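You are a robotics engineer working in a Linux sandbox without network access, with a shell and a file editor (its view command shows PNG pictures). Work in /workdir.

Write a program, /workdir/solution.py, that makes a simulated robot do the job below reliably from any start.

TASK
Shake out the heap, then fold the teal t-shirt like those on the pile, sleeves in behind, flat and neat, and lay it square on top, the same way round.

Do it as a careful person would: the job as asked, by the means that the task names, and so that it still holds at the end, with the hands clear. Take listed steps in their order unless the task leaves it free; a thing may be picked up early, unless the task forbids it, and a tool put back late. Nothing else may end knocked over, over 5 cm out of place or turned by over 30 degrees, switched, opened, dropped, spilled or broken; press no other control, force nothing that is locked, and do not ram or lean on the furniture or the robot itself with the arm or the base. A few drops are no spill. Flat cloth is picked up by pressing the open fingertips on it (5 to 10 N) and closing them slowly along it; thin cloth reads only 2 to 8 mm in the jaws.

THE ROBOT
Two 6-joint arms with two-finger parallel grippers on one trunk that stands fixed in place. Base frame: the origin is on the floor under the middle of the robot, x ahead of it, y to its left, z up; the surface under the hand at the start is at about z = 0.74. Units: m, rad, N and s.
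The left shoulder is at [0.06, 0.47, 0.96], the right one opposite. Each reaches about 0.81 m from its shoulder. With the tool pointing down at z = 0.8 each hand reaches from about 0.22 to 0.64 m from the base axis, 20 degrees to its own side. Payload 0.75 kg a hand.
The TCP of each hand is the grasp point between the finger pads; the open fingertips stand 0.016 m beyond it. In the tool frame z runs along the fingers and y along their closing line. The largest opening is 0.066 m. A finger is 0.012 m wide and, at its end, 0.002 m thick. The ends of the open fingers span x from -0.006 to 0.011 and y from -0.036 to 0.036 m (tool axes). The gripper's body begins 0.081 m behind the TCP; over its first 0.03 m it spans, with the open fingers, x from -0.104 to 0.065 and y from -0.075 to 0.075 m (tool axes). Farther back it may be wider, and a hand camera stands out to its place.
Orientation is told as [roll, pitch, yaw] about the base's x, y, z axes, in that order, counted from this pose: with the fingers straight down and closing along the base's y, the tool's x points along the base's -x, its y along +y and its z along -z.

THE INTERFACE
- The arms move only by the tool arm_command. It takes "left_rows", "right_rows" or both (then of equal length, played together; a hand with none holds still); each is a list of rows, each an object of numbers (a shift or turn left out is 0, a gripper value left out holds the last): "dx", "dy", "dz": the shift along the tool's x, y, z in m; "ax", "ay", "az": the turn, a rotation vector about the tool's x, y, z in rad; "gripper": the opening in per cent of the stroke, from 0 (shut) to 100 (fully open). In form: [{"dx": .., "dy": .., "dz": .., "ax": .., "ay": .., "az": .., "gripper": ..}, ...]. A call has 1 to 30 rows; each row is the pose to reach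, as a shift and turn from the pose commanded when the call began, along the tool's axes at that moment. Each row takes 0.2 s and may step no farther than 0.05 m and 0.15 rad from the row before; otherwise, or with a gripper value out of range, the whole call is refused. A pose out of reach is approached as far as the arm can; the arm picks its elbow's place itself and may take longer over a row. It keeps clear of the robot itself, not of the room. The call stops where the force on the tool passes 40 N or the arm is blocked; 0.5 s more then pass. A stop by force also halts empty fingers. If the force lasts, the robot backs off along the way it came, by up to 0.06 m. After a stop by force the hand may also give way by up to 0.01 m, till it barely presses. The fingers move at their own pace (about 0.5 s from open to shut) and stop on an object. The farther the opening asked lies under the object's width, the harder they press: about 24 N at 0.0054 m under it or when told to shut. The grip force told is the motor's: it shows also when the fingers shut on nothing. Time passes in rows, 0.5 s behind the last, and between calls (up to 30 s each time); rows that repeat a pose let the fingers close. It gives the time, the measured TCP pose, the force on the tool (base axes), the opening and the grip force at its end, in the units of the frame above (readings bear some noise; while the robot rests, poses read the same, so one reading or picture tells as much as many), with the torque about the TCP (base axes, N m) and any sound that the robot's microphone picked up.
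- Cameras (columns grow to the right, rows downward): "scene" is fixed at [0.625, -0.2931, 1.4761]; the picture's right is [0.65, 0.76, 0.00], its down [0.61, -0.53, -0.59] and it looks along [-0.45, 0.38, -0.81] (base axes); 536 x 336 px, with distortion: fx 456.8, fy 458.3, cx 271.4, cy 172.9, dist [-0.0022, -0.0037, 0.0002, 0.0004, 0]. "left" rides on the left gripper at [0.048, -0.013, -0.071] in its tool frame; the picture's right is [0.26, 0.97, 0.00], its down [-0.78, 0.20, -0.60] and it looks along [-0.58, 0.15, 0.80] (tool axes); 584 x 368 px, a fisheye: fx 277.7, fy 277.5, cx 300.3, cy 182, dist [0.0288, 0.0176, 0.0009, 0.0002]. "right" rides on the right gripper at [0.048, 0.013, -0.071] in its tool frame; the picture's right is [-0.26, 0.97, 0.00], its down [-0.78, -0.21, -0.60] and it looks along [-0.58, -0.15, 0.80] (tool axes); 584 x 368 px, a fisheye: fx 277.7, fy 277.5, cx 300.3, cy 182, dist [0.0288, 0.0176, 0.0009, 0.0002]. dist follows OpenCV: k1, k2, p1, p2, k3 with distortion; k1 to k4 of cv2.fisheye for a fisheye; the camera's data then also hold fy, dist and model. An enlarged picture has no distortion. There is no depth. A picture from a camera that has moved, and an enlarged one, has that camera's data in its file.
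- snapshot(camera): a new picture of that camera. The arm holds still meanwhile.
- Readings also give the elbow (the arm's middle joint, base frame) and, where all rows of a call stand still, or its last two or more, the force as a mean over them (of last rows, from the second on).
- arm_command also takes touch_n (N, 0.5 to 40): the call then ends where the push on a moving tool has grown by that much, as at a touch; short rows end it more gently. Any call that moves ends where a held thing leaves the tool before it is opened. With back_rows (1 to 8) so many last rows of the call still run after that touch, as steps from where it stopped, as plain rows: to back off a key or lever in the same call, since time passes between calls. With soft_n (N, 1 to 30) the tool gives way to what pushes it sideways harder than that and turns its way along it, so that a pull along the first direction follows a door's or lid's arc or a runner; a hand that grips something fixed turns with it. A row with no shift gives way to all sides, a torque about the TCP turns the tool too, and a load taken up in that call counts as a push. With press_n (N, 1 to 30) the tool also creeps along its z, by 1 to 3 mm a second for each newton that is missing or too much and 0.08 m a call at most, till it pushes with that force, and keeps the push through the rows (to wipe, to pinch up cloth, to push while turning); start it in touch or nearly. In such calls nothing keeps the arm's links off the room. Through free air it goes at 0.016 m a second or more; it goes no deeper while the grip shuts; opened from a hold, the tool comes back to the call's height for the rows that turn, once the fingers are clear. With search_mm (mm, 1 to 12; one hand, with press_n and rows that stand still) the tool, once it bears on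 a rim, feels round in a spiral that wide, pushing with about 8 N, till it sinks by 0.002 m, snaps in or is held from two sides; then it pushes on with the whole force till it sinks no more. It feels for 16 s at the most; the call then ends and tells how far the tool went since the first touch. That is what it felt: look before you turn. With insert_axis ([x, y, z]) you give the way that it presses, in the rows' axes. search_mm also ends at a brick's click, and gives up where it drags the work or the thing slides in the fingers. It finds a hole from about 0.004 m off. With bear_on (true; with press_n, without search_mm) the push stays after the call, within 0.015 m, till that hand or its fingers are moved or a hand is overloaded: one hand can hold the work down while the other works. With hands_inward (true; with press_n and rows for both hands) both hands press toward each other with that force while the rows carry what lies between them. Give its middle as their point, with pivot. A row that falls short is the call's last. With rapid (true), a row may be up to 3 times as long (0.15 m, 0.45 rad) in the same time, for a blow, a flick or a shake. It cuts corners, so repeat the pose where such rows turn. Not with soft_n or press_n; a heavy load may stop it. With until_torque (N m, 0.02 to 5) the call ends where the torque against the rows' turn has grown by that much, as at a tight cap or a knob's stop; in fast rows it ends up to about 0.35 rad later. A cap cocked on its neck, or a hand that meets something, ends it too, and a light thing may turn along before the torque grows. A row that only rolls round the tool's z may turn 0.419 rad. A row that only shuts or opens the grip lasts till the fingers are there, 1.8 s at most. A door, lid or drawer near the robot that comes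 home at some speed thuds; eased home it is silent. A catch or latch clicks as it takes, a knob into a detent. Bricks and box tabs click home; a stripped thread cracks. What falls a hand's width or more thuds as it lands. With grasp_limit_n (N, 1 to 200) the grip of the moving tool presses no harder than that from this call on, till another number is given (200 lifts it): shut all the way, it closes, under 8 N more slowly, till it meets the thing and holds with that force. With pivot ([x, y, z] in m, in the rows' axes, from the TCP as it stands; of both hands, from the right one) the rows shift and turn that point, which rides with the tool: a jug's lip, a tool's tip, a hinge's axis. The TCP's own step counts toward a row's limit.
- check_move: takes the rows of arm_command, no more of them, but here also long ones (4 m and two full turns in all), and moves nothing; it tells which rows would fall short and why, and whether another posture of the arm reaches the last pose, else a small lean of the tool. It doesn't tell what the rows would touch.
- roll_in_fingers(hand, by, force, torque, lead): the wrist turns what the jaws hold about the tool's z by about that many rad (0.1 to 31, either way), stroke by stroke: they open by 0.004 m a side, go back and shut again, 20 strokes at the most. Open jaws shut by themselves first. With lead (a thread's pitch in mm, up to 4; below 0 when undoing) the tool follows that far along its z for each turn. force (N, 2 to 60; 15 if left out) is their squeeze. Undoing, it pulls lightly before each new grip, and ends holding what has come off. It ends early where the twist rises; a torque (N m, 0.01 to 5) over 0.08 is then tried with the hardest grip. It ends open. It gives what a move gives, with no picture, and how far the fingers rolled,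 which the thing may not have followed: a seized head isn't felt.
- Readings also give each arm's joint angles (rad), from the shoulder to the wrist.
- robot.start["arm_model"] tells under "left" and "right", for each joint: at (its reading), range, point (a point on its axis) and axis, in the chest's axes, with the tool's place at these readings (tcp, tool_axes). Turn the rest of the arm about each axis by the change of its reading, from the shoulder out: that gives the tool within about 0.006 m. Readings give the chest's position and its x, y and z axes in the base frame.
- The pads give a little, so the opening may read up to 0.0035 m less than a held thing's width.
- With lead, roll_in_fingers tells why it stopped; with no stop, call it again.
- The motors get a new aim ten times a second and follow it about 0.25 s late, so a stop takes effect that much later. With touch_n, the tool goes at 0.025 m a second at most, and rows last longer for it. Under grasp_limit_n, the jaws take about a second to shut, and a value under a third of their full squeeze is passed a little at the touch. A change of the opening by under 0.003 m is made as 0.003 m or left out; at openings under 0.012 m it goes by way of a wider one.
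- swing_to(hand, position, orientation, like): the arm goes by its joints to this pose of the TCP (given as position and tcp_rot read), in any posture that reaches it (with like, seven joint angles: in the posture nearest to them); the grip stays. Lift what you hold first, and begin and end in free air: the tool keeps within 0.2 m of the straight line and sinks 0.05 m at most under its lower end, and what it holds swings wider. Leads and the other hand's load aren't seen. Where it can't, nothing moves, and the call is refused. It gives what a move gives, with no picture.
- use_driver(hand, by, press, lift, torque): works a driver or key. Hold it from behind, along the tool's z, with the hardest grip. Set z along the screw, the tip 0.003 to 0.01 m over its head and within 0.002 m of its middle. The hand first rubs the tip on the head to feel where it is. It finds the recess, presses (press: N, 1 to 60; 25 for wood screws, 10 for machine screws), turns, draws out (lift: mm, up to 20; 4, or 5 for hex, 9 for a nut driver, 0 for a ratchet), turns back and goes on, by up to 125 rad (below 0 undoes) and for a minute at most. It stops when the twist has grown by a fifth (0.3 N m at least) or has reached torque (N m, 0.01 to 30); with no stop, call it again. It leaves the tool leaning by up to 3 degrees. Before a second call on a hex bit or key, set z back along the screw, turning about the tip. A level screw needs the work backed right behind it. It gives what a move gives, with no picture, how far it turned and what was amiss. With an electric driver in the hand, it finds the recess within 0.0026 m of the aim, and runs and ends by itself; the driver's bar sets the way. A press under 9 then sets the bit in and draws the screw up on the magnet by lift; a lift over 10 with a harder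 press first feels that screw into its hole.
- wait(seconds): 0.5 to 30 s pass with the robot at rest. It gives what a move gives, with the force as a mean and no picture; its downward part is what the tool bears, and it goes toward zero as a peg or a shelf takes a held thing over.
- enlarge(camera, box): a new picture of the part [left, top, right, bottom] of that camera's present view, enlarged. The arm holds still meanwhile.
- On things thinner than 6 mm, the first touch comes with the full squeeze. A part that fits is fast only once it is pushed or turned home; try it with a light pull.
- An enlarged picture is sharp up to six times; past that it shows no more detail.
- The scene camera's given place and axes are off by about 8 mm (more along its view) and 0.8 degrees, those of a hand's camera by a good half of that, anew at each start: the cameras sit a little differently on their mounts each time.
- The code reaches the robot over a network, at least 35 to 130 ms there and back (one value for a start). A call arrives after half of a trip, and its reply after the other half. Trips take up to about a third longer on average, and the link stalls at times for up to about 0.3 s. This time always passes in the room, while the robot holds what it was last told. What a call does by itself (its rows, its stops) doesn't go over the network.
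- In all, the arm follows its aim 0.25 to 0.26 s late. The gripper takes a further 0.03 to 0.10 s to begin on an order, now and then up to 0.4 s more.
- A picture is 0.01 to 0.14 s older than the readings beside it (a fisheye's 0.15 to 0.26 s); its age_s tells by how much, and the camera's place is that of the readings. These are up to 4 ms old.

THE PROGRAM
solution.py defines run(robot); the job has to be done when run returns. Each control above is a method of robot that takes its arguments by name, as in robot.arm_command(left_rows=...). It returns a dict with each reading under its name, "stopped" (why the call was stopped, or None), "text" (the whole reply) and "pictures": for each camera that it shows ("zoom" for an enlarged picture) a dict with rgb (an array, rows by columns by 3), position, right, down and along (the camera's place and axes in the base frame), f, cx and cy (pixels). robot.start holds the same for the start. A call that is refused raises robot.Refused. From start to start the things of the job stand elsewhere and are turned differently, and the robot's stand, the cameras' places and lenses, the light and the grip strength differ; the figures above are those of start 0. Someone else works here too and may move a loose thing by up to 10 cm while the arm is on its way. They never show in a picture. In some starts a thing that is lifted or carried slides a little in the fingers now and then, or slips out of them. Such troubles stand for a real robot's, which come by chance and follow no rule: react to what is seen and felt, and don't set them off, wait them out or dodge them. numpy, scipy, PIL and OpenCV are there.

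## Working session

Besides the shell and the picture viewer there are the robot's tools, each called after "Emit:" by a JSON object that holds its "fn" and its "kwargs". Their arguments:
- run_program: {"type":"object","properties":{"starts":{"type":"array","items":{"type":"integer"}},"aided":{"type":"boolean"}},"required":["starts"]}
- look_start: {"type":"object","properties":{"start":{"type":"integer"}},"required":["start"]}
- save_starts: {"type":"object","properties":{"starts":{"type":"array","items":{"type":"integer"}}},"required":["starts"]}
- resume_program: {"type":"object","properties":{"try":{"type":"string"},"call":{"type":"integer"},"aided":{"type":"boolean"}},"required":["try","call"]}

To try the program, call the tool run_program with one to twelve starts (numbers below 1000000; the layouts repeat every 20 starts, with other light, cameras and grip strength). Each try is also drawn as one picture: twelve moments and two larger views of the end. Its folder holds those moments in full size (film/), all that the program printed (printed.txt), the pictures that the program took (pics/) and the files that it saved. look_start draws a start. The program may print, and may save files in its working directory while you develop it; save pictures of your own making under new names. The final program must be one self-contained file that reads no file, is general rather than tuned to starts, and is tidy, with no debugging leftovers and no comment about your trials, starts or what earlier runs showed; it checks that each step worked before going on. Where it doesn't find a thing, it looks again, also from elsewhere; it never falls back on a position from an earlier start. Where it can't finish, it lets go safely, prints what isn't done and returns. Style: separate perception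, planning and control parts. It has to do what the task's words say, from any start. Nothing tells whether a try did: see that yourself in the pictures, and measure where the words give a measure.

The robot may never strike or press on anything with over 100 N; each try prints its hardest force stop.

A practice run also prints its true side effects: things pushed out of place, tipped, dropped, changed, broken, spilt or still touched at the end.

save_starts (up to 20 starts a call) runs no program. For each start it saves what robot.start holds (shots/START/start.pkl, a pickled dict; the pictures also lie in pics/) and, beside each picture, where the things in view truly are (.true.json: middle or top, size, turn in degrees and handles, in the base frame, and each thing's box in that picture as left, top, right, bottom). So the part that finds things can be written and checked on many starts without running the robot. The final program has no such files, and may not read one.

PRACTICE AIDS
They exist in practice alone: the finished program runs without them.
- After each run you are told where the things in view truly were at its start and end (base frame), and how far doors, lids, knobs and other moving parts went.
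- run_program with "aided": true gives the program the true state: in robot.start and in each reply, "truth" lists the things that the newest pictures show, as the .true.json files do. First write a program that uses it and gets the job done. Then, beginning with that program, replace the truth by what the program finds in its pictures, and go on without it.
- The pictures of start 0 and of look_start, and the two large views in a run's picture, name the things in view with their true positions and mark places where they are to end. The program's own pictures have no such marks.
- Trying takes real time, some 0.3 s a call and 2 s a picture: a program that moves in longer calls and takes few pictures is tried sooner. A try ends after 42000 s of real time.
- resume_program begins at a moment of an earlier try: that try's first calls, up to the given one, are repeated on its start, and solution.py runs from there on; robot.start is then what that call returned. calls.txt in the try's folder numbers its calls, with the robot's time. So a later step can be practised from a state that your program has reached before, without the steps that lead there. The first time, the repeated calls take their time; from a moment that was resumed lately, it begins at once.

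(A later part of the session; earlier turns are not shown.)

```bash
cd /workdir; cat src/30_plan.py
```

```text
# ======================================================================================
# Planning
# ======================================================================================

TABLE_EDGE = 0.235  # no hand works nearer to the robot than this
HANGS = {"ends": 0.29, "shoulders": 0.375, "hem": 0.415}  # how far the shirt hangs from each hold
SPANS = {"ends": 0.53, "shoulders": 0.262, "hem": 0.285}  # how far apart the hands may hold it
OUTER = {"left": 1, "right": -1}  # each hand's own side, as the robot faces


def parked(hand):
    return np.array([0.3, 0.45 * OUTER[hand], 1.12]), tool_axes(0.0)


def distance_from_shoulder(hand, point):
    return float(np.linalg.norm(np.asarray(point)[:2] - LINKAGE[hand].shoulder[:2]))


def outward(hand, point):
    return heading(np.asarray(point)[:2] - LINKAGE[hand].shoulder[:2])


def pinch_pose(hand, point, yaw, height=0.0):
    """(yaw, axes) that reach the point with both fingertips level, as near to yaw as can be, or None."""
    tip, leans = above(point, height), np.arange(0.0, 0.76, 0.05)
    choices = [(abs(turn) + 0.6 * abs(lean), yaw + turn, lean)
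               for turn in np.arange(-1.5, 1.51, 0.15) for lean in np.append(leans, -leans[1:14])]
    for _, turned, lean in sorted(choices):
        axes = tool_axes(turned, lean)
        wrist = tip - axes[:, 2] * Linkage.HAND
        if wrist[0] > TABLE_EDGE and LINKAGE[hand].reaches(tip - 0.008 * UP, axes):
            return turned, axes
    return None


def grip_for_turn(hand, start, end, turn):
    """The pinch at start that can be turned and set down at end with the least twist and strain."""
    def cost(grip):
        last = pinch_pose(hand, end, grip[0] + turn) or (outward(hand, end), TOOL_DOWN)
        wrists = np.array([grip[0] - outward(hand, start), last[0] - outward(hand, end)])
        leans = np.arccos(np.clip([-grip[1][2, 2], -last[1][2, 2]], -1, 1))
        return abs(last[0] - grip[0] - turn) + 0.3 * leans.sum() + 0.12 * wrists @ wrists

    grips = (pinch_pose(hand, start, outward(hand, start) + yaw) for yaw in np.arange(-1.8, 1.9, 0.3))
    return min(filter(None, grips), key=cost, default=None)


def can_pinch(hand, point, pile):
    return (point[0] > TABLE_EDGE + 0.008 and distance_from_shoulder(hand, point) < 0.716
            and pile.clearance(point) > 0.024)


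def pinchable_near(hand, point, cloth, pile, within):
    """The spot of cloth nearest to the point that the hand can pinch, or None."""
    spots = cloth.grid.xy[cloth.depth > 0.008][::3]
    spots = np.vstack([point, spots[np.linalg.norm(spots - point, axis=1) < within]])
    return next((spot for spot in spots[np.argsort(np.linalg.norm(spots - point, axis=1))]
                 if can_pinch(hand, spot, pile)), None)


def free_lane(pile):
    """How far to the left the table is free of the pile."""
    return float(np.clip(pile.corners()[:, 1].min() - 0.035, 0.05, 0.15))


def choose_site(pile):
    """Where to spread the shirt, collar to the robot: in reach, clear of the pile, turned like it."""
    left_edge = resample(np.array([[-0.06, -0.18], [-0.113, -0.234], [-0.19, -0.19], [-0.2, -0.16], [-0.43, -0.15]]), 0.01)

    def cost(site):
        reach = max(distance_from_shoulder(hand, site.world([-0.385, -0.05 * OUTER[hand]])) for hand in HANDS)
        room = pile.clearance(site.world(left_edge)).min()
        turn = wrap(site.angle - np.pi)
        return (30 * max(0, reach - 0.715) + 10 * max(0, 0.028 - room) + reach
                + 0.2 * abs(turn - 0.4 * pile.angle) + 0.5 * turn ** 2)

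    return min((Frame((TABLE_EDGE + 0.05 * abs(turn), y), np.pi + turn) for y in np.arange(-0.2, 0.05, 0.005)
                for turn in np.arange(-0.3, 0.31, 0.02)), key=cost)


def facing(points):
    """The heading of one who holds the two points, the left one in the left hand."""
    return wrap(heading(points["left"] - points["right"]) - np.pi / 2)


def line_points(centre, angle, span):
    return {hand: np.asarray(centre) + OUTER[hand] * span / 2 * normal(direction(angle)) for hand in HANDS}


class Lay:
    """A two-handed lay: where to take the shirt, and where the line between the hands comes down.

    The hands end facing angle; they come down forward (lead 1) or backward (lead -1), the shirt trailing.
    """

    def __init__(self, hold, points, centre, angle, lead):
        self.hold, self.points, self.centre, self.angle, self.lead = hold, points, np.array(centre), angle, lead
        self.first_angle = facing(points)
        self.collar = None if hold == "ends" else angle + (0 if (hold, lead) == ("shoulders", 1) else np.pi)
        self.span = float(np.linalg.norm(points["left"] - points["right"]))
        ends = line_points(centre, angle, self.span)
        self.grips = {hand: grip_for_turn(hand, points[hand], ends[hand], angle - self.first_angle) for hand in HANDS}

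    def poses(self, centre, angle, height):
        return {hand: (above(point, height), tool_axes(self.grips[hand][0] + angle - self.first_angle))
                for hand, point in line_points(centre, angle, self.span).items()}

    def lift(self):
        """Waypoints from the table to where the shirt hangs free."""
        start = np.mean(list(self.points.values()), 0)
        hang = np.array([0.43, np.clip(self.centre[1], -0.2, -0.06)])
        angle = float(np.clip(self.angle, -0.6, 0.6))
        top = max(HANGS[self.hold], 0.36) + 0.09
        return [self.poses(start + share * (hang - start), self.first_angle + share * (angle - self.first_angle), height)
                for share, height in ((0.05, 0.06), (0.55, 0.62 * top), (1.0, top))]

    def descent(self):
        """Waypoints that set the free end on the table and roll the shirt out from there."""
        way, hang = self.lead * direction(self.angle), HANGS[self.hold]
        run = next((run for run in np.arange(hang - 0.035, 0.15, -0.01) if all(
            distance_from_shoulder(hand, point) < 0.735
            for hand, point in line_points(self.centre - way * run, self.angle, self.span).items())), 0.15)
        return [self.poses(self.centre - way * back, self.angle, height) for back, height in (
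            (run, hang + 0.035), (run, hang - 0.012), (run - 0.06, hang - 0.085), (0.015, 0.03))]

    def landing(self):
        """Where and how each hand sets its grip down."""
        ends = {}
        for hand, point in line_points(self.centre, self.angle, self.span).items():
            yaw = self.grips[hand][0] + self.angle - self.first_angle
            ends[hand] = point, (pinch_pose(hand, point, yaw) or (yaw, tool_axes(yaw)))[1]
        return ends

    def left_at(self):
        """Where the grips come to lie, left and right of the way that the hands came down."""
        return [line_points(self.centre, self.angle, self.span)[hand] for hand in HANDS[::self.lead]]


def share_out(places, left_side, cloth, pile):
    """Gives each hand one of two places (left and right of the shirt's heading), or None if it can't be."""
    points = {hand: pinchable_near(hand, places[SIDES.index(left_side * OUTER[hand])], cloth, pile, 0.025)
              for hand in HANDS}
    if any(point is None for point in points.values()) or abs(facing(points)) > 1.9:
        return None
    return points


def plan_lay(shirt, pile, last):
    """The lay after the last one that brings the shirt nearer to lying face down at the site, or None."""
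    site, cloth, held = choose_site(pile), shirt.cloth, last and last.hold
    angle = wrap(site.angle - np.pi)
    proper = 1 if shirt.face_up else -1  # the side that the left hand holds to lay it out as wanted
    if shirt.hem_is_straight() if held == "hem" else shirt.shows_hem:
        points = share_out(shirt.flat.hem, proper, cloth, pile)
        if points and abs(facing(points)) < 1.2:
            return Lay("hem", points, site.world([-0.415, 0]), angle, 1)
    if not (shirt.lies_flat or (shirt.shows_yoke and held != "shoulders")):
        shares = (share_out(shirt.hem_corners, side, cloth, pile) for side in SIDES if held == "ends" and shirt.hem_corners)
        points = min(filter(None, shares), key=lambda points: abs(facing(points)), default=None)
        return points and Lay("hem", points, site.world([-0.415, 0]), angle, 1)
    if shirt.shows_yoke:
        shoulders = shirt.yoke.shoulders
    else:
        shoulders = [cloth.edge_grip(point) for point in last.left_at()] if held == "shoulders" else shirt.flat.shoulders
    forward, backward = (site.world([-0.4, 0]), angle, 1), (site.world([-0.05, 0]), angle, -1)
    if points := share_out(shoulders, proper, cloth, pile):
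        return Lay("shoulders", points, *(forward if shirt.face_up else backward))
    if points := share_out(shoulders, -proper, cloth, pile):
        if facing(points) < -1.1:
            return Lay("shoulders", points, *(backward if shirt.face_up else forward))
        return Lay("shoulders", points, (0.4, min(free_lane(pile) - 0.05, 0.04)), 1.5, 1)  # to change hands there
    return None


def plan_diagonal(cloth, head, pile):
    """The lay by both ends of a shirt that was drawn out long from its head, or None if it is too short."""
    tail = cloth.farthest_from(head)
    head = cloth.farthest_from(tail)
    points = {hand: pinchable_near(hand, cloth.edge_grip(end), cloth, pile, 0.025)
              for hand, end in zip(HANDS, (tail, head))}
    if np.linalg.norm(tail - head) < 0.38 or any(point is None for point in points.values()):
        return None
    return Lay("ends", points, (0.55, free_lane(pile) - 0.24), 0.0, 1)


def plan_hang(cloth, held, pile):
    """Up to three tips to hang the shirt from, the best first: sharp ones, away from where it was held."""
    tips = list(cloth.tips())
    if len(held) == 1:
        far = np.linalg.norm(cloth.farthest_from(held[0]) - held[0])
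        tips.sort(key=lambda tip: np.linalg.norm(tip - held[0]) < far - 0.03)
    tips.sort(key=lambda tip: any(np.linalg.norm(tip - point) < 0.08 for point in held))
    return [point for point in map(cloth.edge_grip, tips) if can_pinch("right", point, pile)][:3]


class Stroke:
    """One hand pinches the cloth, leads it through (point, height) waypoints and combs it as it lets go."""

    def __init__(self, hand, start, frame, waypoints, comb=0.0):
        self.hand, self.start, self.waypoints, self.comb = hand, start, waypoints, comb
        self.end, self.last = waypoints[-1]
        first = pinch_pose(hand, start, wrap(frame.angle, np.pi))
        final = first and pinch_pose(hand, self.end, first[0], self.last + 0.01)
        if final is None:
            raise Trouble("a side of the shirt is out of reach")
        self.axes = first[1], final[1]

    def over(self):
        turn, length = rot_vector(self.axes[0].T @ self.axes[1]), np.linalg.norm(self.end - self.start) + 1e-6
        return [(above(point, height), self.axes[0] @ rot_about(turn * min(1, np.linalg.norm(point - self.start) / length)))
                for point, height in self.waypoints]

    def off(self):
        way = unit(self.end - self.start)
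        return [(above(self.end + way * run, height), self.axes[1]) for run, height in (
            (0.003, self.last - 0.002), (self.comb + 0.005, self.last - 0.003), (self.comb + 0.01, 0.08))]


def low_arc(start, end, top, last):
    """Waypoints that roll an edge over, low above the cloth."""
    length = np.linalg.norm(end - start)
    return [(start + unit(end - start) * run, height) for run, height in (
        (0.007, 0.02), (min(0.03, 0.25 * length), 0.8 * top), (min(0.065, 0.5 * length), top),
        (length - min(0.035, 0.25 * length), 0.85 * top), (length - 0.005, last))]


def hand_for(side):
    """The hand for a side of the shirt whose collar points to the robot."""
    return "right" if side == 1 else "left"


VARIANT = {"flank": -0.01, "sleeve": 0.005, "end": 0.322, "roll": 0.5}


def side_grip(cloth, side, point, pile):
    spot = pinchable_near(hand_for(side), point, cloth, pile, 0.03)
    if spot is None:
        raise Trouble("a side of the shirt is out of reach")
    return spot


def cuff_corner(cloth, frame, side):
    """The outermost corner of a sleeve."""
    local = frame.local(cloth.outline)
    return cloth.outline[np.argmax(np.where(np.abs(local[:, 0] + 0.11) < 0.065, local @ [0.36, side], -1))]


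def plan_trail(cloth, frame, side, pile):
    """Lifts a shoulder till its sleeve hangs free and brings it down inward: the sleeve trails out straight."""
    start = side_grip(cloth, side, cloth.edge_grip(frame.world([-0.05, 0.145 * side]), 0.01), pile)
    path = [(-0.065, 0.133, 0.03), (-0.09, 0.133, 0.1), (-0.078, 0.087, 0.055), (-0.065, 0.055, 0.025)]
    return Stroke(hand_for(side), start, frame,
                  [(frame.world([ahead, left * side]), height) for ahead, left, height in path])


def plan_pull(cloth, frame, side, pile):
    """Draws a trailed sleeve out to its place by the cuff."""
    start = side_grip(cloth, side, cloth.edge_grip(cuff_corner(cloth, frame, side), 0.008), pile)
    end = frame.world([-0.105, 0.217 * side])
    return Stroke(hand_for(side), start, frame, [(start + share * (end - start), height) for share, height in (
        (0.1, 0.02), (0.4, 0.025), (0.8, 0.018), (1.0, 0.012))])


def plan_flank(cloth, frame, side, pile):
    """Rolls the lower flank of one side onto the back, as near to the hem as the hand reaches."""
    for ahead in np.arange(-0.385, -0.3, 0.005):
        edges = cloth.edges(frame, ahead - 0.005, ahead + 0.005)
        middle, left = (edges[1] + edges[-1]) / 2, edges[side] - 0.008 * side
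        start, end = frame.world([ahead, left]), frame.world([ahead, 2 * middle + side * (pile.width + VARIANT["flank"]) - left])
        if distance_from_shoulder(hand_for(side), end) < 0.73:
            with contextlib.suppress(Trouble):
                return Stroke(hand_for(side), start, frame, low_arc(start, end, 0.04, 0.015), 0.006)
    raise Trouble("a side of the shirt is out of reach")


def plan_sleeve(cloth, frame, side, pile):
    """Rolls the shoulder and sleeve of one side onto the back."""
    start = side_grip(cloth, side, cloth.edge_grip(cuff_corner(cloth, frame, side), 0.011), pile)
    ahead, left = frame.local(start)
    end = frame.world([ahead + 0.015, side * (pile.width + VARIANT["sleeve"]) - left])
    return Stroke(hand_for(side), start, frame, low_arc(start, end, 0.06, 0.025), 0.022)


class Strip(Frame):
    """The shirt with both sides folded in: its middle line, from the collar, and its widths."""

    PLACES = {"shoulders": (-0.06, -0.11), "middle": (-0.19, -0.25), "hem": (-0.35, -0.4)}

    def __init__(self, cloth, flat):
        self.edges = {name: cloth.edges(flat, *place) for name, place in self.PLACES.items()}
        self.widths = {name: edges[1] - edges[-1] for name, edges in self.edges.items()}
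        slope, offset = np.polyfit([np.mean(place) for place in self.PLACES.values()],
                                   [(edges[1] + edges[-1]) / 2 for edges in self.edges.values()], 1)
        ahead = flat.local(cloth.outline)[:, 0]
        super().__init__(flat.world([ahead.max(), offset]), flat.angle + np.arctan(slope))
        self.length = float(np.ptp(ahead))


class Halving:
    """Both hands lift the shoulders and lay them over on the hem."""

    def __init__(self, cloth, strip):
        self.strip = strip
        edges, turn = cloth.edges(strip, -0.06, -0.04), wrap(strip.angle - np.pi)
        self.half = {hand: abs(edges[-OUTER[hand]]) - 0.014 for hand in HANDS}
        # The wrists lean away from each other, and from the robot's own body.
        self.axes = {hand: tool_axes(-OUTER[hand] * (np.pi / 2 + max(0.2, -OUTER[hand] * turn)), 0.5) for hand in HANDS}

    def poses(self, keys, spread=0.01):
        return {hand: [(above(self.strip.world([-back, -OUTER[hand] * (self.half[hand] + spread)]), height),
                        self.axes[hand]) for back, height in keys] for hand in HANDS}

    def approach(self):
        return self.poses([(0.08, 0.14)], 0.04)

    def grips(self):
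        return {hand: (path[0][0][:2], path[0][1]) for hand, path in self.poses([(0.042, 0.0)], 0.0).items()}

    def up(self):
        return self.poses([(0.048, 0.03), (0.05, 0.1), (0.055, 0.2)])

    def over(self):
        end = VARIANT["end"]
        return self.poses([(0.135, 0.19), (end - 0.09, 0.12), (end - 0.026, 0.055), (end, 0.035)])

    def off(self):
        end = VARIANT["end"]
        return self.poses([(end + 0.003, 0.032), (end + 0.025, 0.03), (end + 0.03, 0.09)])

    def away(self):
        return self.poses([(0.27, 0.2)], 0.1)


def clamp_axes(hand, toward, tilt):
    """Fingers toward a heading, tilted from the vertical, one jaw over the other."""
    return rot_z(toward) @ rot_y(-tilt) @ rot_z(OUTER[hand] * np.pi / 2) @ TOOL_DOWN


class Carry:
    """Both hands clamp the shoulders with the hem under them, let the fold hang and lay it on the pile."""

    OPENING, DEPTH = 0.055, 0.038
    TILT = {"left": 0.55, "right": 0.78}

    def __init__(self, packet, pile, back=0.062):
        self.packet, self.pile, self.top = packet, pile, pile.height + 0.01
        ahead, self.hang = packet.length / 2 - back, packet.length - back
        edges = packet.cloth.edges(packet, ahead - 0.03, ahead)
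        self.held = {hand: np.array([ahead, edges[OUTER[hand]] - OUTER[hand] * self.DEPTH]) for hand in HANDS}
        self.toward = {"left": min(-1.3, -1.15 - pile.angle), "right": float(np.clip(1.2 - pile.angle, 0.85, 1.3))}

    def jaws(self, hand, short, height, opening):
        """The pose with the lower fingertip so far short of where it is to hold, and so high."""
        toward, tilt = self.toward[hand], self.TILT[hand]
        middle = self.held[hand] + direction(toward) * (opening / 2 * np.cos(tilt) - short)
        return (above(self.packet.world(middle), height + opening / 2 * np.sin(tilt)),
                clamp_axes(hand, self.packet.angle + toward, tilt))

    def closing(self, hand, height, widths):
        """Poses in which the lower finger goes on under the cloth while the upper one comes straight down."""
        return [self.jaws(hand, min(0.018, max(width - 0.006, 0) * np.cos(self.TILT[hand])), height, max(width, 0.008))
                for width in widths]

    def pose(self, hand, frame, back, height, roll):
        """The pose for the shirt lying in the frame, drawn back and up, the jaws rolled to keep the collar up."""
        tip = above(frame.world(self.held[hand] + [-back, 0.003 * OUTER[hand]]), height)
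        return tip, clamp_axes(hand, frame.angle + self.toward[hand], 0.8) @ rot_z(OUTER[hand] * roll * VARIANT["roll"])

    def lift(self):
        return {hand: [self.pose(hand, self.packet, *key) for key in (
            (0.004, 0.03, 0.2), (0.04, 0.1, 0.6), (0.09, self.top + self.hang + 0.02, 0.8))] for hand in HANDS}

    def above_pile(self, keys):
        target = Frame(self.pile.world([0.004, 0]), self.pile.angle)
        return {hand: [self.pose(hand, target, back, self.top + rise, roll) for back, rise, roll in keys] for hand in HANDS}

    def across(self):
        return self.above_pile([(self.hang - 0.025, self.hang + 0.02, 0.8)])

    def descent(self):
        return self.above_pile([(self.hang - 0.025, self.hang - 0.02, 0.8), (0.085, 0.105, 0.8), (0.035, 0.058, 0.7),
                                (0.004, 0.03, 0.55), (0.0, 0.016, 0.2)])

    def in_reach(self):
        """Whether the right hand can go all the way with its wrist still bent."""
        linkage = LINKAGE["right"]
        poses = [(tip, linkage.lean_to_reach(tip, axes)) for tip, axes in self.descent()["right"][::2]]
        return all(linkage.reaches(*pose) and linkage.inverse(*pose)[4] > 0.25 for pose in poses)


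def withdrawal(tip, axes):
    """Waypoints that draw the opening jaws out from the side of a folded shirt."""
    back = -unit(axes[:, 2] * [1, 1, 0])
    return [(tip + back * run + UP * rise, axes) for run, rise in ((0, 0.002), (0.002, 0.003), (0.04, 0.012), (0.08, 0.07))]


class Push:
    """The open fingertips of one hand slide the pile square to one of its sides, by its lowest shirt."""

    HEIGHT = 0.007

    def __init__(self, pile, shift, leans):
        self.shift, way = shift @ pile.axes, unit(shift @ pile.axes)
        contact = pile.origin - way * (np.abs(unit(shift)) @ [pile.length, pile.width] / 2 + 0.016)
        self.start, self.end = contact - 0.02 * way, contact + self.shift
        self.moved = Block(pile.origin + self.shift, pile.angle, pile.length, pile.width, pile.height)
        choices = [(hand, tool_axes(heading(way) + turn, lean * np.cos(turn)))
                   for lean in leans for hand in HANDS for turn in (0, np.pi)]
        self.hand, self.axes = next((choice for choice in choices if self.can_stand(*choice)), (None, None))

    def can_stand(self, hand, axes):
        linkage, tips = LINKAGE[hand], [above(point, 0.0) for point in (self.start, self.end)]
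        return all(linkage.reaches(tip, axes) and abs(linkage.inverse(tip, axes)[5]) < 2.3
                   and (tip - axes[:, 2] * Linkage.HAND)[0] > TABLE_EDGE for tip in tips)

    def pose(self, share, height):
        return above(self.start + share * (self.end - self.start), height), self.axes


def pushes_for(pile, shift, loaded):
    """The pushes across and along that shift the pile, or None if no hand can make one of them.

    With the shirt on the pile, the fingers lean away from it as far as they can.
    """
    pushes = []
    for part in np.diag(shift) if loaded else np.diag(shift)[::-1]:
        if np.linalg.norm(part) > 0.009:
            pushes.append(Push(pile, part, (0.45, 0.3, 0.15, 0.0) if loaded else (0.1, 0.0)))
            pile = pushes[-1].moved
    return pushes if all(push.hand for push in pushes) else None


def plan_pushes(packet, pile):
    """The least pushes that bring the pile to where both hands can lay the shirt on it and that can be undone."""
    runs = np.append(0, np.arange(0.015, 0.13, 0.005))
    shifts = [-np.array([back, right]) for back in runs for right in runs]
    for shift in sorted(shifts, key=lambda shift: 0.03 * np.count_nonzero(shift) - shift.sum()):
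        moved = Block(pile.world(shift), pile.angle, pile.length, pile.width, pile.height)
        if not shift.any() or moved.clearance(packet.cloth.outline).min() > 0.045:
            if Carry(packet, moved).in_reach():
                pushes = pushes_for(pile, shift, False)
                if pushes is not None and pushes_for(moved, -shift, True) is not None:
                    return pushes
    raise Trouble("the pile is out of reach")
```

```bash
cd /workdir; cat src/40_control.py src/45_hands.py
```

```text
# ======================================================================================
# Control
# ======================================================================================

FRICTION_LAG = np.array([0.0034, 0.0107, 0.0075, 0.002, 0.001, 0.006])
STROKE = 0.066


class Arm:
    """What is known of one arm: its calibration, its readings and its last command."""

    def __init__(self, hand):
        self.hand = hand
        self.linkage = LINKAGE[hand]
        self.offsets = np.zeros(6)  # true joint angles less the readings
        self.mount = np.zeros(6)  # turn and shift of the camera on its mount
        self.lag = np.zeros(6)  # how far the joints trail their aim
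        self.joints = self.width = self.force = None
        self.command = None  # the commanded pose, in the terms of the readings
        self.sure = False  # whether the command is known rather than guessed
        self.goal = None  # the true pose that the command stands for

    def read(self, reply):
        self.joints = np.array(reply[self.hand + "_joint angles"])[Linkage.JOINTS]
        self.width = reply[self.hand + "_width"]
        self.force = np.array(reply[self.hand + "_wrist_force"])

    def pose(self):
        return self.linkage.forward(self.joints + self.offsets)

    def tip(self):
        return self.pose()[0]

    def guess_command(self):
        self.command = self.linkage.forward(self.joints - self.linkage.sag(self.joints) + self.lag)
        self.goal = self.pose()

    def commands_for(self, poses):
        """Commands that take the true fingertips through the poses, allowing for sag and friction."""
        previous, commands = self.linkage.inverse(*self.goal), []
        for pose in poses:
            q = self.linkage.inverse(*pose)
            self.lag = np.clip(self.lag + q - previous, -FRICTION_LAG, FRICTION_LAG)
            previous = q
            commands.append(self.linkage.forward(q - self.offsets - self.linkage.sag(q) + self.lag))
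        return commands


def step_between(a, b):
    """Shift of the TCP and turn from the pose a to the pose b, along the axes of a."""
    shift = b[0] - a[0] - TIP * (b[1][:, 2] - a[1][:, 2])
    return a[1].T @ shift, rot_vector(a[1].T @ b[1])


def row_between(a, b):
    return dict(zip(("dx", "dy", "dz", "ax", "ay", "az"), map(float, np.concatenate(step_between(a, b)))))


def pose_between(a, b, share):
    return a[0] + share * (b[0] - a[0]), a[1] @ rot_about(share * step_between(a, b)[1])


def sample_paths(arms, paths, speed, turn_rate):
    """Poses, one a row, that lead the fingertips of the hands through their waypoints in step.

    A waypoint is (fingertip position, tool axes); axes of None keep those before.
    """
    fine = {}
    for hand, waypoints in paths.items():
        tip, axes = arms[hand].goal
        fine[hand] = [(tip, axes)]
        for next_tip, next_axes in waypoints:
            next_axes = axes if next_axes is None else next_axes
            turn = rot_vector(axes.T @ next_axes)
            for share in np.linspace(0, 1, 13 if len(waypoints) < 6 else 5)[1:]:
                point = tip + share * (next_tip - tip)
                fine[hand].append((point, LINKAGE[hand].lean_to_reach(point, axes @ rot_about(turn * share))))
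            tip, axes = np.asarray(next_tip, float), next_axes
    cost = np.max([[max(np.linalg.norm(b[0] - a[0]) / speed,
                        np.linalg.norm(rot_vector(a[1].T @ b[1])) / turn_rate)
                    for a, b in zip(poses, poses[1:])] for poses in fine.values()], axis=0)
    clock = np.append(0, np.cumsum(cost + 1e-9))
    count = max(1, int(np.ceil(clock[-1] / 0.2)))
    places = np.interp(np.arange(1, count + 1) / count * clock[-1], clock, np.arange(len(clock)))
    spans = np.minimum(places.astype(int), len(clock) - 2)
    return {hand: [pose_between(poses[i], poses[i + 1], place - i) for i, place in zip(spans, places)]
            for hand, poses in fine.items()}


class Body:
    """Moves the hands in true base coordinates."""

    def __init__(self, robot):
        self.robot = robot
        self.arms = {hand: Arm(hand) for hand in HANDS}
        self.read(robot.start)
        for arm in self.arms.values():
            arm.guess_command()

    def read(self, reply):
        for arm in self.arms.values():
            arm.read(reply)

    def send(self, rows, **options):
        """Plays rows; tells whether they ran to their end."""
        try:
            reply = self.robot.arm_command(**{hand + "_rows": r for hand, r in rows.items()}, **options)
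        except self.robot.Refused as refusal:
            raise Trouble("a move was refused") from refusal
        self.read(reply)
        whole = not reply["stopped"] and "as far as the arm can" not in reply["text"]
        exact = whole and "press_n" not in options
        for hand in rows:
            arm = self.arms[hand]
            if not (exact and arm.sure):
                arm.guess_command()
            arm.sure = exact and (arm.sure or arm.tip()[2] > TABLE_Z + 0.015)
        return whole

    def play(self, poses, opening=None, rapid=False):
        """Takes the hands through the poses, one a row; a step too long for a row is split."""
        waiting = {hand: self.arms[hand].commands_for(path) for hand, path in poses.items()}
        longest = np.array([0.049, 0.147]) * (3 if rapid else 1)
        while any(waiting.values()):
            rows = {hand: [] for hand in poses}
            origins = {hand: self.arms[hand].command for hand in poses}
            for _ in range(30):
                if not any(waiting.values()):
                    break
                parts = int(np.ceil(1e-6 + max(
                    np.max(np.linalg.norm(step_between(self.arms[hand].command, queue[0]), axis=1) / longest)
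                    for hand, queue in waiting.items())))
                for hand, queue in waiting.items():
                    arm = self.arms[hand]
                    arm.command = queue.pop(0) if parts == 1 else pose_between(arm.command, queue[0], 1 / parts)
                    rows[hand].append(row_between(origins[hand], arm.command))
            for hand in poses:
                self.arms[hand].goal = poses[hand][-1]
                if opening and hand in opening:
                    rows[hand][0]["gripper"] = 100 * opening[hand] / STROKE
            if not self.send(rows, **({"rapid": True} if rapid else {})):
                raise Trouble("an arm was stopped on its way")

    def move(self, paths, speed=0.2, opening=None, rest=0):
        """Leads the fingertips through waypoints, both hands in step, and rests for some rows."""
        rapid = speed > 0.22
        poses = sample_paths(self.arms, paths, speed, 1.9 if rapid else 0.64)
        self.play({hand: path + [path[-1]] * rest for hand, path in poses.items()}, opening, rapid)

    def travel(self, goals, opening=None, rest=0):
        """Brisk move of empty hands, each by its joints to one pose, never lower than its ends."""
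        paths = {}
        for hand, (tip, axes) in goals.items():
            linkage, start = LINKAGE[hand], self.arms[hand].goal
            ends = linkage.inverse(*start), linkage.inverse(tip, linkage.lean_to_reach(tip, axes))
            paths[hand] = [linkage.forward(q) for q in np.linspace(*ends, 9)[1:]]
            for point, _ in paths[hand]:
                point[2] = max(point[2], min(tip[2], start[0][2]))
        self.move(paths, 0.5, opening, rest)

    def grip(self, hands, width, **options):
        self.send({hand: [{"gripper": 100 * width / STROKE}] for hand in hands}, **options)

    def play_gripping(self, poses, widths):
        """Takes the hands through a few close poses, one a row, each with its own opening."""
        rows = {}
        for hand, path in poses.items():
            arm = self.arms[hand]
            commands = arm.commands_for(path)
            rows[hand] = [dict(row_between(arm.command, command), gripper=100 * width / STROKE)
                          for command, width in zip(commands, widths)]
            arm.command, arm.goal = commands[-1], path[-1]
        self.send(rows)

    def bend_elbows(self):
        """Swings back an arm whose elbow has passed through the straight."""
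        for hand, arm in self.arms.items():
            if arm.joints[2] < 0.35:
                tip, axes = parked(hand)
                with contextlib.suppress(self.robot.Refused):
                    self.read(self.robot.swing_to(
                        hand=hand, position=(tip + TIP * UP).tolist(), orientation=[0.0, 0.0, 0.0],
                        like=np.insert(arm.linkage.inverse(tip, axes), 2, 0.0).tolist()))
                arm.sure = False
                arm.guess_command()

    def picture(self, hand, box=None):
        arm = self.arms[hand]
        if box:
            view = View(hand, arm.joints, self.robot.enlarge(camera=hand, box=box)["pictures"]["zoom"])
        else:
            view = View(hand, arm.joints, self.robot.snapshot(camera=hand)["pictures"][hand])
        view.place(arm.offsets, arm.mount)
        return view


class Eyes:
    """Takes the pictures and keeps track of the pile."""

    POSTURES = np.array([
        [0.70, 0.32, 0.86, 0.10, 1.87, 0.66], [0.23, -0.34, 1.33, 0.37, 1.85, 1.88],
        [0.72, 0.50, 1.16, -0.44, 1.21, 2.50], [0.48, 0.62, 1.00, 0.69, 1.43, -0.11],
        [0.95, 0.30, 1.50, -0.46, 0.90, -0.78], [0.57, 0.27, 1.32, 0.00, 1.30, -2.31],
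        [0.34, -0.09, 1.80, -0.38, 0.92, -2.00], [0.10, 0.00, 1.40, 0.00, 1.60, -0.60]])
    OVERLOOK = {"left": np.array([0.475, -0.158, 0.866, 0.736, 1.536, 2.192]),
                "right": np.array([0.672, -0.209, 0.859, 0.451, 1.609, 2.305])}

    def __init__(self, body):
        self.body, self.clear, self.pile = body, {}, None

    def calibrate(self):
        """Finds how the arms and their cameras truly stand, from views of the table."""
        body, views = self.body, []
        body.travel({hand: parked(hand) for hand in HANDS})
        for hand in HANDS:
            own = []
            for joints in [self.OVERLOOK[hand], *self.POSTURES]:
                body.travel({hand: LINKAGE[hand].forward(joints)}, rest=3)
                own.append(body.picture(hand))
            body.travel({hand: parked(hand)})
            self.clear[hand] = clear_of_fingers(own)
            for view in own:
                view.clear = self.clear[hand]
            views += own
        errors, agreeing = calibrate(views)
        for hand, arm in body.arms.items():
            arm.offsets, arm.mount = errors[hand]
            arm.goal = arm.pose()
        return agreeing

    def overlook(self, swing=0.0):
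        """Both hands rise for a view of the whole table."""
        self.body.travel({hand: LINKAGE[hand].forward(self.OVERLOOK[hand] + [swing, 0, 0, 0, 0, 0]) for hand in HANDS},
                         {hand: STROKE for hand in HANDS}, rest=2)
        views = [self.body.picture(hand) for hand in HANDS]
        for view in views:
            view.clear = self.clear[view.hand]
        return views

    def close_up(self, views, outline, height, pile=None):
        """Enlarged views of what lies within the outline, and the cloth that they show."""
        low, high = outline.min(0) - 0.025, outline.max(0) + 0.025
        corners = np.array([above((x, y), height) for x in (low[0], high[0]) for y in (low[1], high[1])])
        enlarged = [self.body.picture(view.hand, view.box_around(corners)) for view in views]
        for close, wide in zip(enlarged, views):
            close.share_clear(wide)
        return enlarged, find_cloth(enlarged, Grid((low[0], high[0]), (low[1], high[1]), 0.001), height, pile)

    def look(self, height=0.004):
        """Close views of the shirt and the cloth in them; looks from elsewhere if it doesn't show."""
        for swing in (0.0, 0.25, -0.25):
            views = self.overlook(swing)
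            self.pile = find_pile(views, self.pile) or self.pile
            rough = self.pile and find_cloth(views, TABLE, height, self.pile)
            if rough:
                views, cloth = self.close_up(views, rough.outline, height, self.pile)
                if cloth:
                    return views, cloth
        raise Trouble("the shirt or the pile is not to be seen")

    def look_at_pile(self):
        """The shirt as it lies on the pile."""
        for swing in (0.0, 0.25, -0.25):
            cloth = self.close_up(self.overlook(swing), self.pile.corners(0.05), self.pile.height + 0.022)[1]
            if cloth:
                return Packet(cloth, self.pile.axes[0])
        raise Trouble("the pile is not to be seen")


class Hands:
    """Handles cloth."""

    SQUEEZE, PRESS = 25, 8.0  # N
    OPENING = 0.033  # before a pinch
    EMPTY, THIN, LAYERS = 0.0007, 0.0052, 0.0043  # jaw widths: on nothing, at most on one tip, at least on a folded side

    def __init__(self, body):
        self.body = body

    def empty(self, hands):
        return [hand for hand in hands if self.body.arms[hand].width < self.EMPTY]

    def check_held(self, hands):
        if self.empty(hands):
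            raise Trouble("the cloth is not in the fingers")

    def touch_down(self, grips, thickness):
        """Lowers the fingertips at their (point, axes) till each bears on the cloth with some newtons."""
        gives = {hand: LINKAGE[hand].give(point) for hand, (point, _) in grips.items()}
        heights = {hand: thickness - 5 * give for hand, give in gives.items()}
        for _ in range(4):
            self.body.move({hand: [(above(grips[hand][0], height), grips[hand][1])] for hand, height in heights.items()}, 0.15)
            missing = {hand: self.PRESS - self.body.arms[hand].force[2] for hand in heights}
            heights = {hand: height - min(0.001 + missing[hand] * gives[hand], 0.009)
                       for hand, height in heights.items() if missing[hand] > 3.5}
            if not heights:
                return

    def pinch(self, grips, middle, thickness=0.003):
        """Presses the open fingertips on the cloth and shuts them slowly; a hand that misses tries again, wider."""
        for wider in (0.0, 0.01, 0.017):
            self.body.travel({hand: (above(point, 0.06), axes) for hand, (point, axes) in grips.items()},
                             {hand: self.OPENING + wider for hand in grips})
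            self.touch_down(grips, thickness)
            self.body.grip(grips, 0.0, grasp_limit_n=self.SQUEEZE)
            grips = {hand: (grips[hand][0] + 0.005 * unit(middle - grips[hand][0]), grips[hand][1])
                     for hand in self.empty(grips)}
            if not grips:
                return
        raise Trouble("the cloth could not be pinched")

    def open_on_table(self, hands):
        """Undoes a pinch: the fingertips open along the table and smooth out the pleat."""
        poses = {hand: self.body.arms[hand].goal for hand in hands}
        self.body.play_gripping({hand: [(tip - 0.0011 * UP * (row % 2), axes) for row in range(1, 5)]
                                 for hand, (tip, axes) in poses.items()}, np.linspace(0.01, self.OPENING + 0.003, 4))
        self.body.move({hand: [(above(tip, 0.08), axes)] for hand, (tip, axes) in poses.items()})

    def set_down(self, grips):
        self.touch_down(grips, 0.002)
        self.open_on_table(grips)

    def shake(self, hands, stroke, times):
        poses = {}
        for hand in hands:
            tip, axes = self.body.arms[hand].goal
            poses[hand] = [(tip - UP * drop, LINKAGE[hand].lean_to_reach(tip - UP * drop, axes))
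                           for drop in [stroke, stroke, 0, 0] * times]
        self.body.play(poses, rapid=True)

    def stretch(self, most):
        """Draws the hands apart till the cloth between them is taut; gives their distance."""
        arms = self.body.arms
        apart = unit((arms["left"].goal[0] - arms["right"].goal[0]) * [1, 1, 0])
        self.body.play({hand: [(arm.goal[0] + 0.008 * OUTER[hand] * apart, arm.goal[1])] * 2
                        for hand, arm in arms.items()})
        self.body.send({hand: [row_between(arm.command, (arm.command[0] + OUTER[hand] * apart * way, arm.command[1]))
                               for way in np.linspace(0, most / 2, 5)[1:]] for hand, arm in arms.items()}, touch_n=4)
        for arm in arms.values():
            arm.guess_command()
        self.check_held(HANDS)
        return float(np.linalg.norm(arms["left"].tip() - arms["right"].tip()))

    def take_tip(self, points, middle):
        """The right hand pinches the first of the points where the cloth is thin, else the last."""
        for point in points:
            self.pinch({"right": (point, pinch_pose("right", point, outward("right", point))[1])}, middle, 0.005)
            if self.body.arms["right"].width < self.THIN or point is points[-1]:
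                return
            self.open_on_table(["right"])

    def hang_out(self):
        """The right hand lifts what it holds, shakes it and draws it out long; gives where it lets go."""
        def pose(x, y, height):
            return above((x, y), height), tool_axes(outward("right", (x, y)))

        start, end = self.body.arms["right"].goal[0][:2], np.array([0.42, -0.505])
        self.body.move({"right": [pose(*(start + [0.42, -0.1]) / 2, 0.3), pose(0.42, -0.1, 0.66)]}, 0.4)
        self.shake(["right"], 0.1, 2)
        self.check_held(["right"])
        self.body.move({"right": [pose(0.42, 0.0, 0.56), pose(0.42, -0.28, 0.23), pose(0.42, -0.5, 0.025)]}, 0.3)
        self.set_down({"right": (end, pose(*end, 0)[1])})
        return end

    def take(self, lay, middle):
        self.pinch({hand: (point, lay.grips[hand][1]) for hand, point in lay.points.items()}, middle)

    def lay_out(self, lay):
        """Both hands lift what they hold, stretch and shake it and lay it out."""
        def follow(waypoints, speed, rest=0):
            self.body.move({hand: [poses[hand] for poses in waypoints] for hand in HANDS}, speed, rest=rest)

        lay.span = min(lay.span, 0.42 if lay.hold == "ends" else 0.23)
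        follow(lay.lift(), 0.35, rest=1)
        lay.span = min(self.stretch(0.14 if lay.hold == "ends" else 0.08) - 0.005, SPANS[lay.hold])
        self.shake(HANDS, 0.07, 1 if lay.hold == "hem" else 2)
        follow(lay.descent(), 0.3)
        self.check_held(HANDS)
        self.set_down(lay.landing())

    def lead(self, strokes, middle):
        self.pinch({stroke.hand: (stroke.start, stroke.axes[0]) for stroke in strokes}, middle)
        self.body.move({stroke.hand: stroke.over() for stroke in strokes}, 0.15, rest=1)
        self.check_held([stroke.hand for stroke in strokes])

    def pull(self, strokes, middle):
        self.lead(strokes, middle)
        self.set_down({stroke.hand: (stroke.end, stroke.axes[1]) for stroke in strokes})

    def roll(self, stroke, middle):
        hand = stroke.hand
        self.lead([stroke], middle)
        self.body.move({hand: stroke.off()}, 0.08, {hand: 0.025})
        self.body.travel({hand: (above((0.4, 0.3 * OUTER[hand]), 0.21), tool_axes(0.0))})

    def halve(self, halving, middle):
        self.body.travel({hand: path[0] for hand, path in halving.approach().items()})
        self.pinch(halving.grips(), middle, 0.011)
        self.body.move(halving.up(), 0.15, rest=1)
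        self.body.move(halving.over(), 0.15, rest=1)
        self.check_held(HANDS)
        self.body.move(halving.off(), 0.08, {hand: 0.025 for hand in HANDS})
        self.body.travel({hand: path[0] for hand, path in halving.away().items()})

    def clamp(self, carry):
        """Slides the lower fingers under the folded shirt's sides and shuts the jaws; tells if all layers are in."""
        wide, arms = carry.OPENING, self.body.arms
        self.body.travel({hand: carry.jaws(hand, 0.052, 0.07, wide) for hand in HANDS}, {hand: wide for hand in HANDS})
        beside = {hand: carry.jaws(hand, 0.052, 0.0, wide) for hand in HANDS}
        self.touch_down({hand: (tip[:2], axes) for hand, (tip, axes) in beside.items()}, 0.018)
        levels = {hand: arms[hand].goal[0][2] - tip[2] + LINKAGE[hand].give(tip[:2]) * max(0, arms[hand].force[2] - 3.5)
                  for hand, (tip, _) in beside.items()}
        self.body.move({hand: [carry.jaws(hand, short, levels[hand], wide) for short in (0.05, 0.018)] for hand in HANDS}, 0.1)
        widths = [0.045, 0.036, 0.028, 0.02, 0.012, 0.0]
        self.body.play_gripping({hand: carry.closing(hand, levels[hand], widths) for hand in HANDS}, widths)
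        return min(arm.width for arm in arms.values()) > self.LAYERS

    def unclamp(self):
        self.body.move({hand: withdrawal(*arm.goal) for hand, arm in self.body.arms.items()}, 0.08,
                       {hand: 0.035 for hand in HANDS})

    def carry(self, carry):
        self.body.move(carry.lift(), 0.15)
        self.body.move(carry.across(), 0.15, rest=3)
        self.check_held(HANDS)
        self.body.move(carry.descent(), 0.1, rest=1)
        self.unclamp()

    def push(self, push):
        """Pushes in short steps, with the fingertips kept just over the table."""
        hand, arm, level = push.hand, self.body.arms[push.hand], push.HEIGHT + 0.004
        self.body.travel({hand: push.pose(0.0, 0.14)}, {hand: STROKE})
        for share in [0.0, *np.linspace(0, 1, 2 + int(np.linalg.norm(push.end - push.start) / 0.03))]:
            self.body.move({hand: [push.pose(share, level)]}, 0.07 if share else 0.15)
            level -= np.clip(arm.tip()[2] - TABLE_Z - push.HEIGHT, -0.008, 0.012)
        back = -0.02 / np.linalg.norm(push.end - push.start)
        self.body.move({hand: [push.pose(1 + back, 0.02), push.pose(1 + 2 * back, 0.14)]})

    def let_go(self):
        """Lowers whatever is held to the table, opens the fingers and lifts them clear."""
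        arms = self.body.arms
        for arm in arms.values():
            arm.guess_command()
        holding = [hand for hand, arm in arms.items() if self.EMPTY < arm.width < 0.02 and arm.tip()[2] > TABLE_Z + 0.12]
        if holding:
            middle = np.mean([arms[hand].tip() for hand in holding], 0)
            shift = above((0.45, -0.12), 0.1) - middle
            with contextlib.suppress(Trouble):
                if len(holding) == 1:
                    self.body.travel({hand: parked(hand) for hand in HANDS if hand not in holding})
                self.body.move({hand: [(arms[hand].tip() + shift, None)] for hand in holding})
        with contextlib.suppress(Trouble):
            self.body.grip(HANDS, 0.04)
            self.body.bend_elbows()
            self.body.move({hand: [(arm.tip() + 0.08 * UP, None)] for hand, arm in arms.items()})
```

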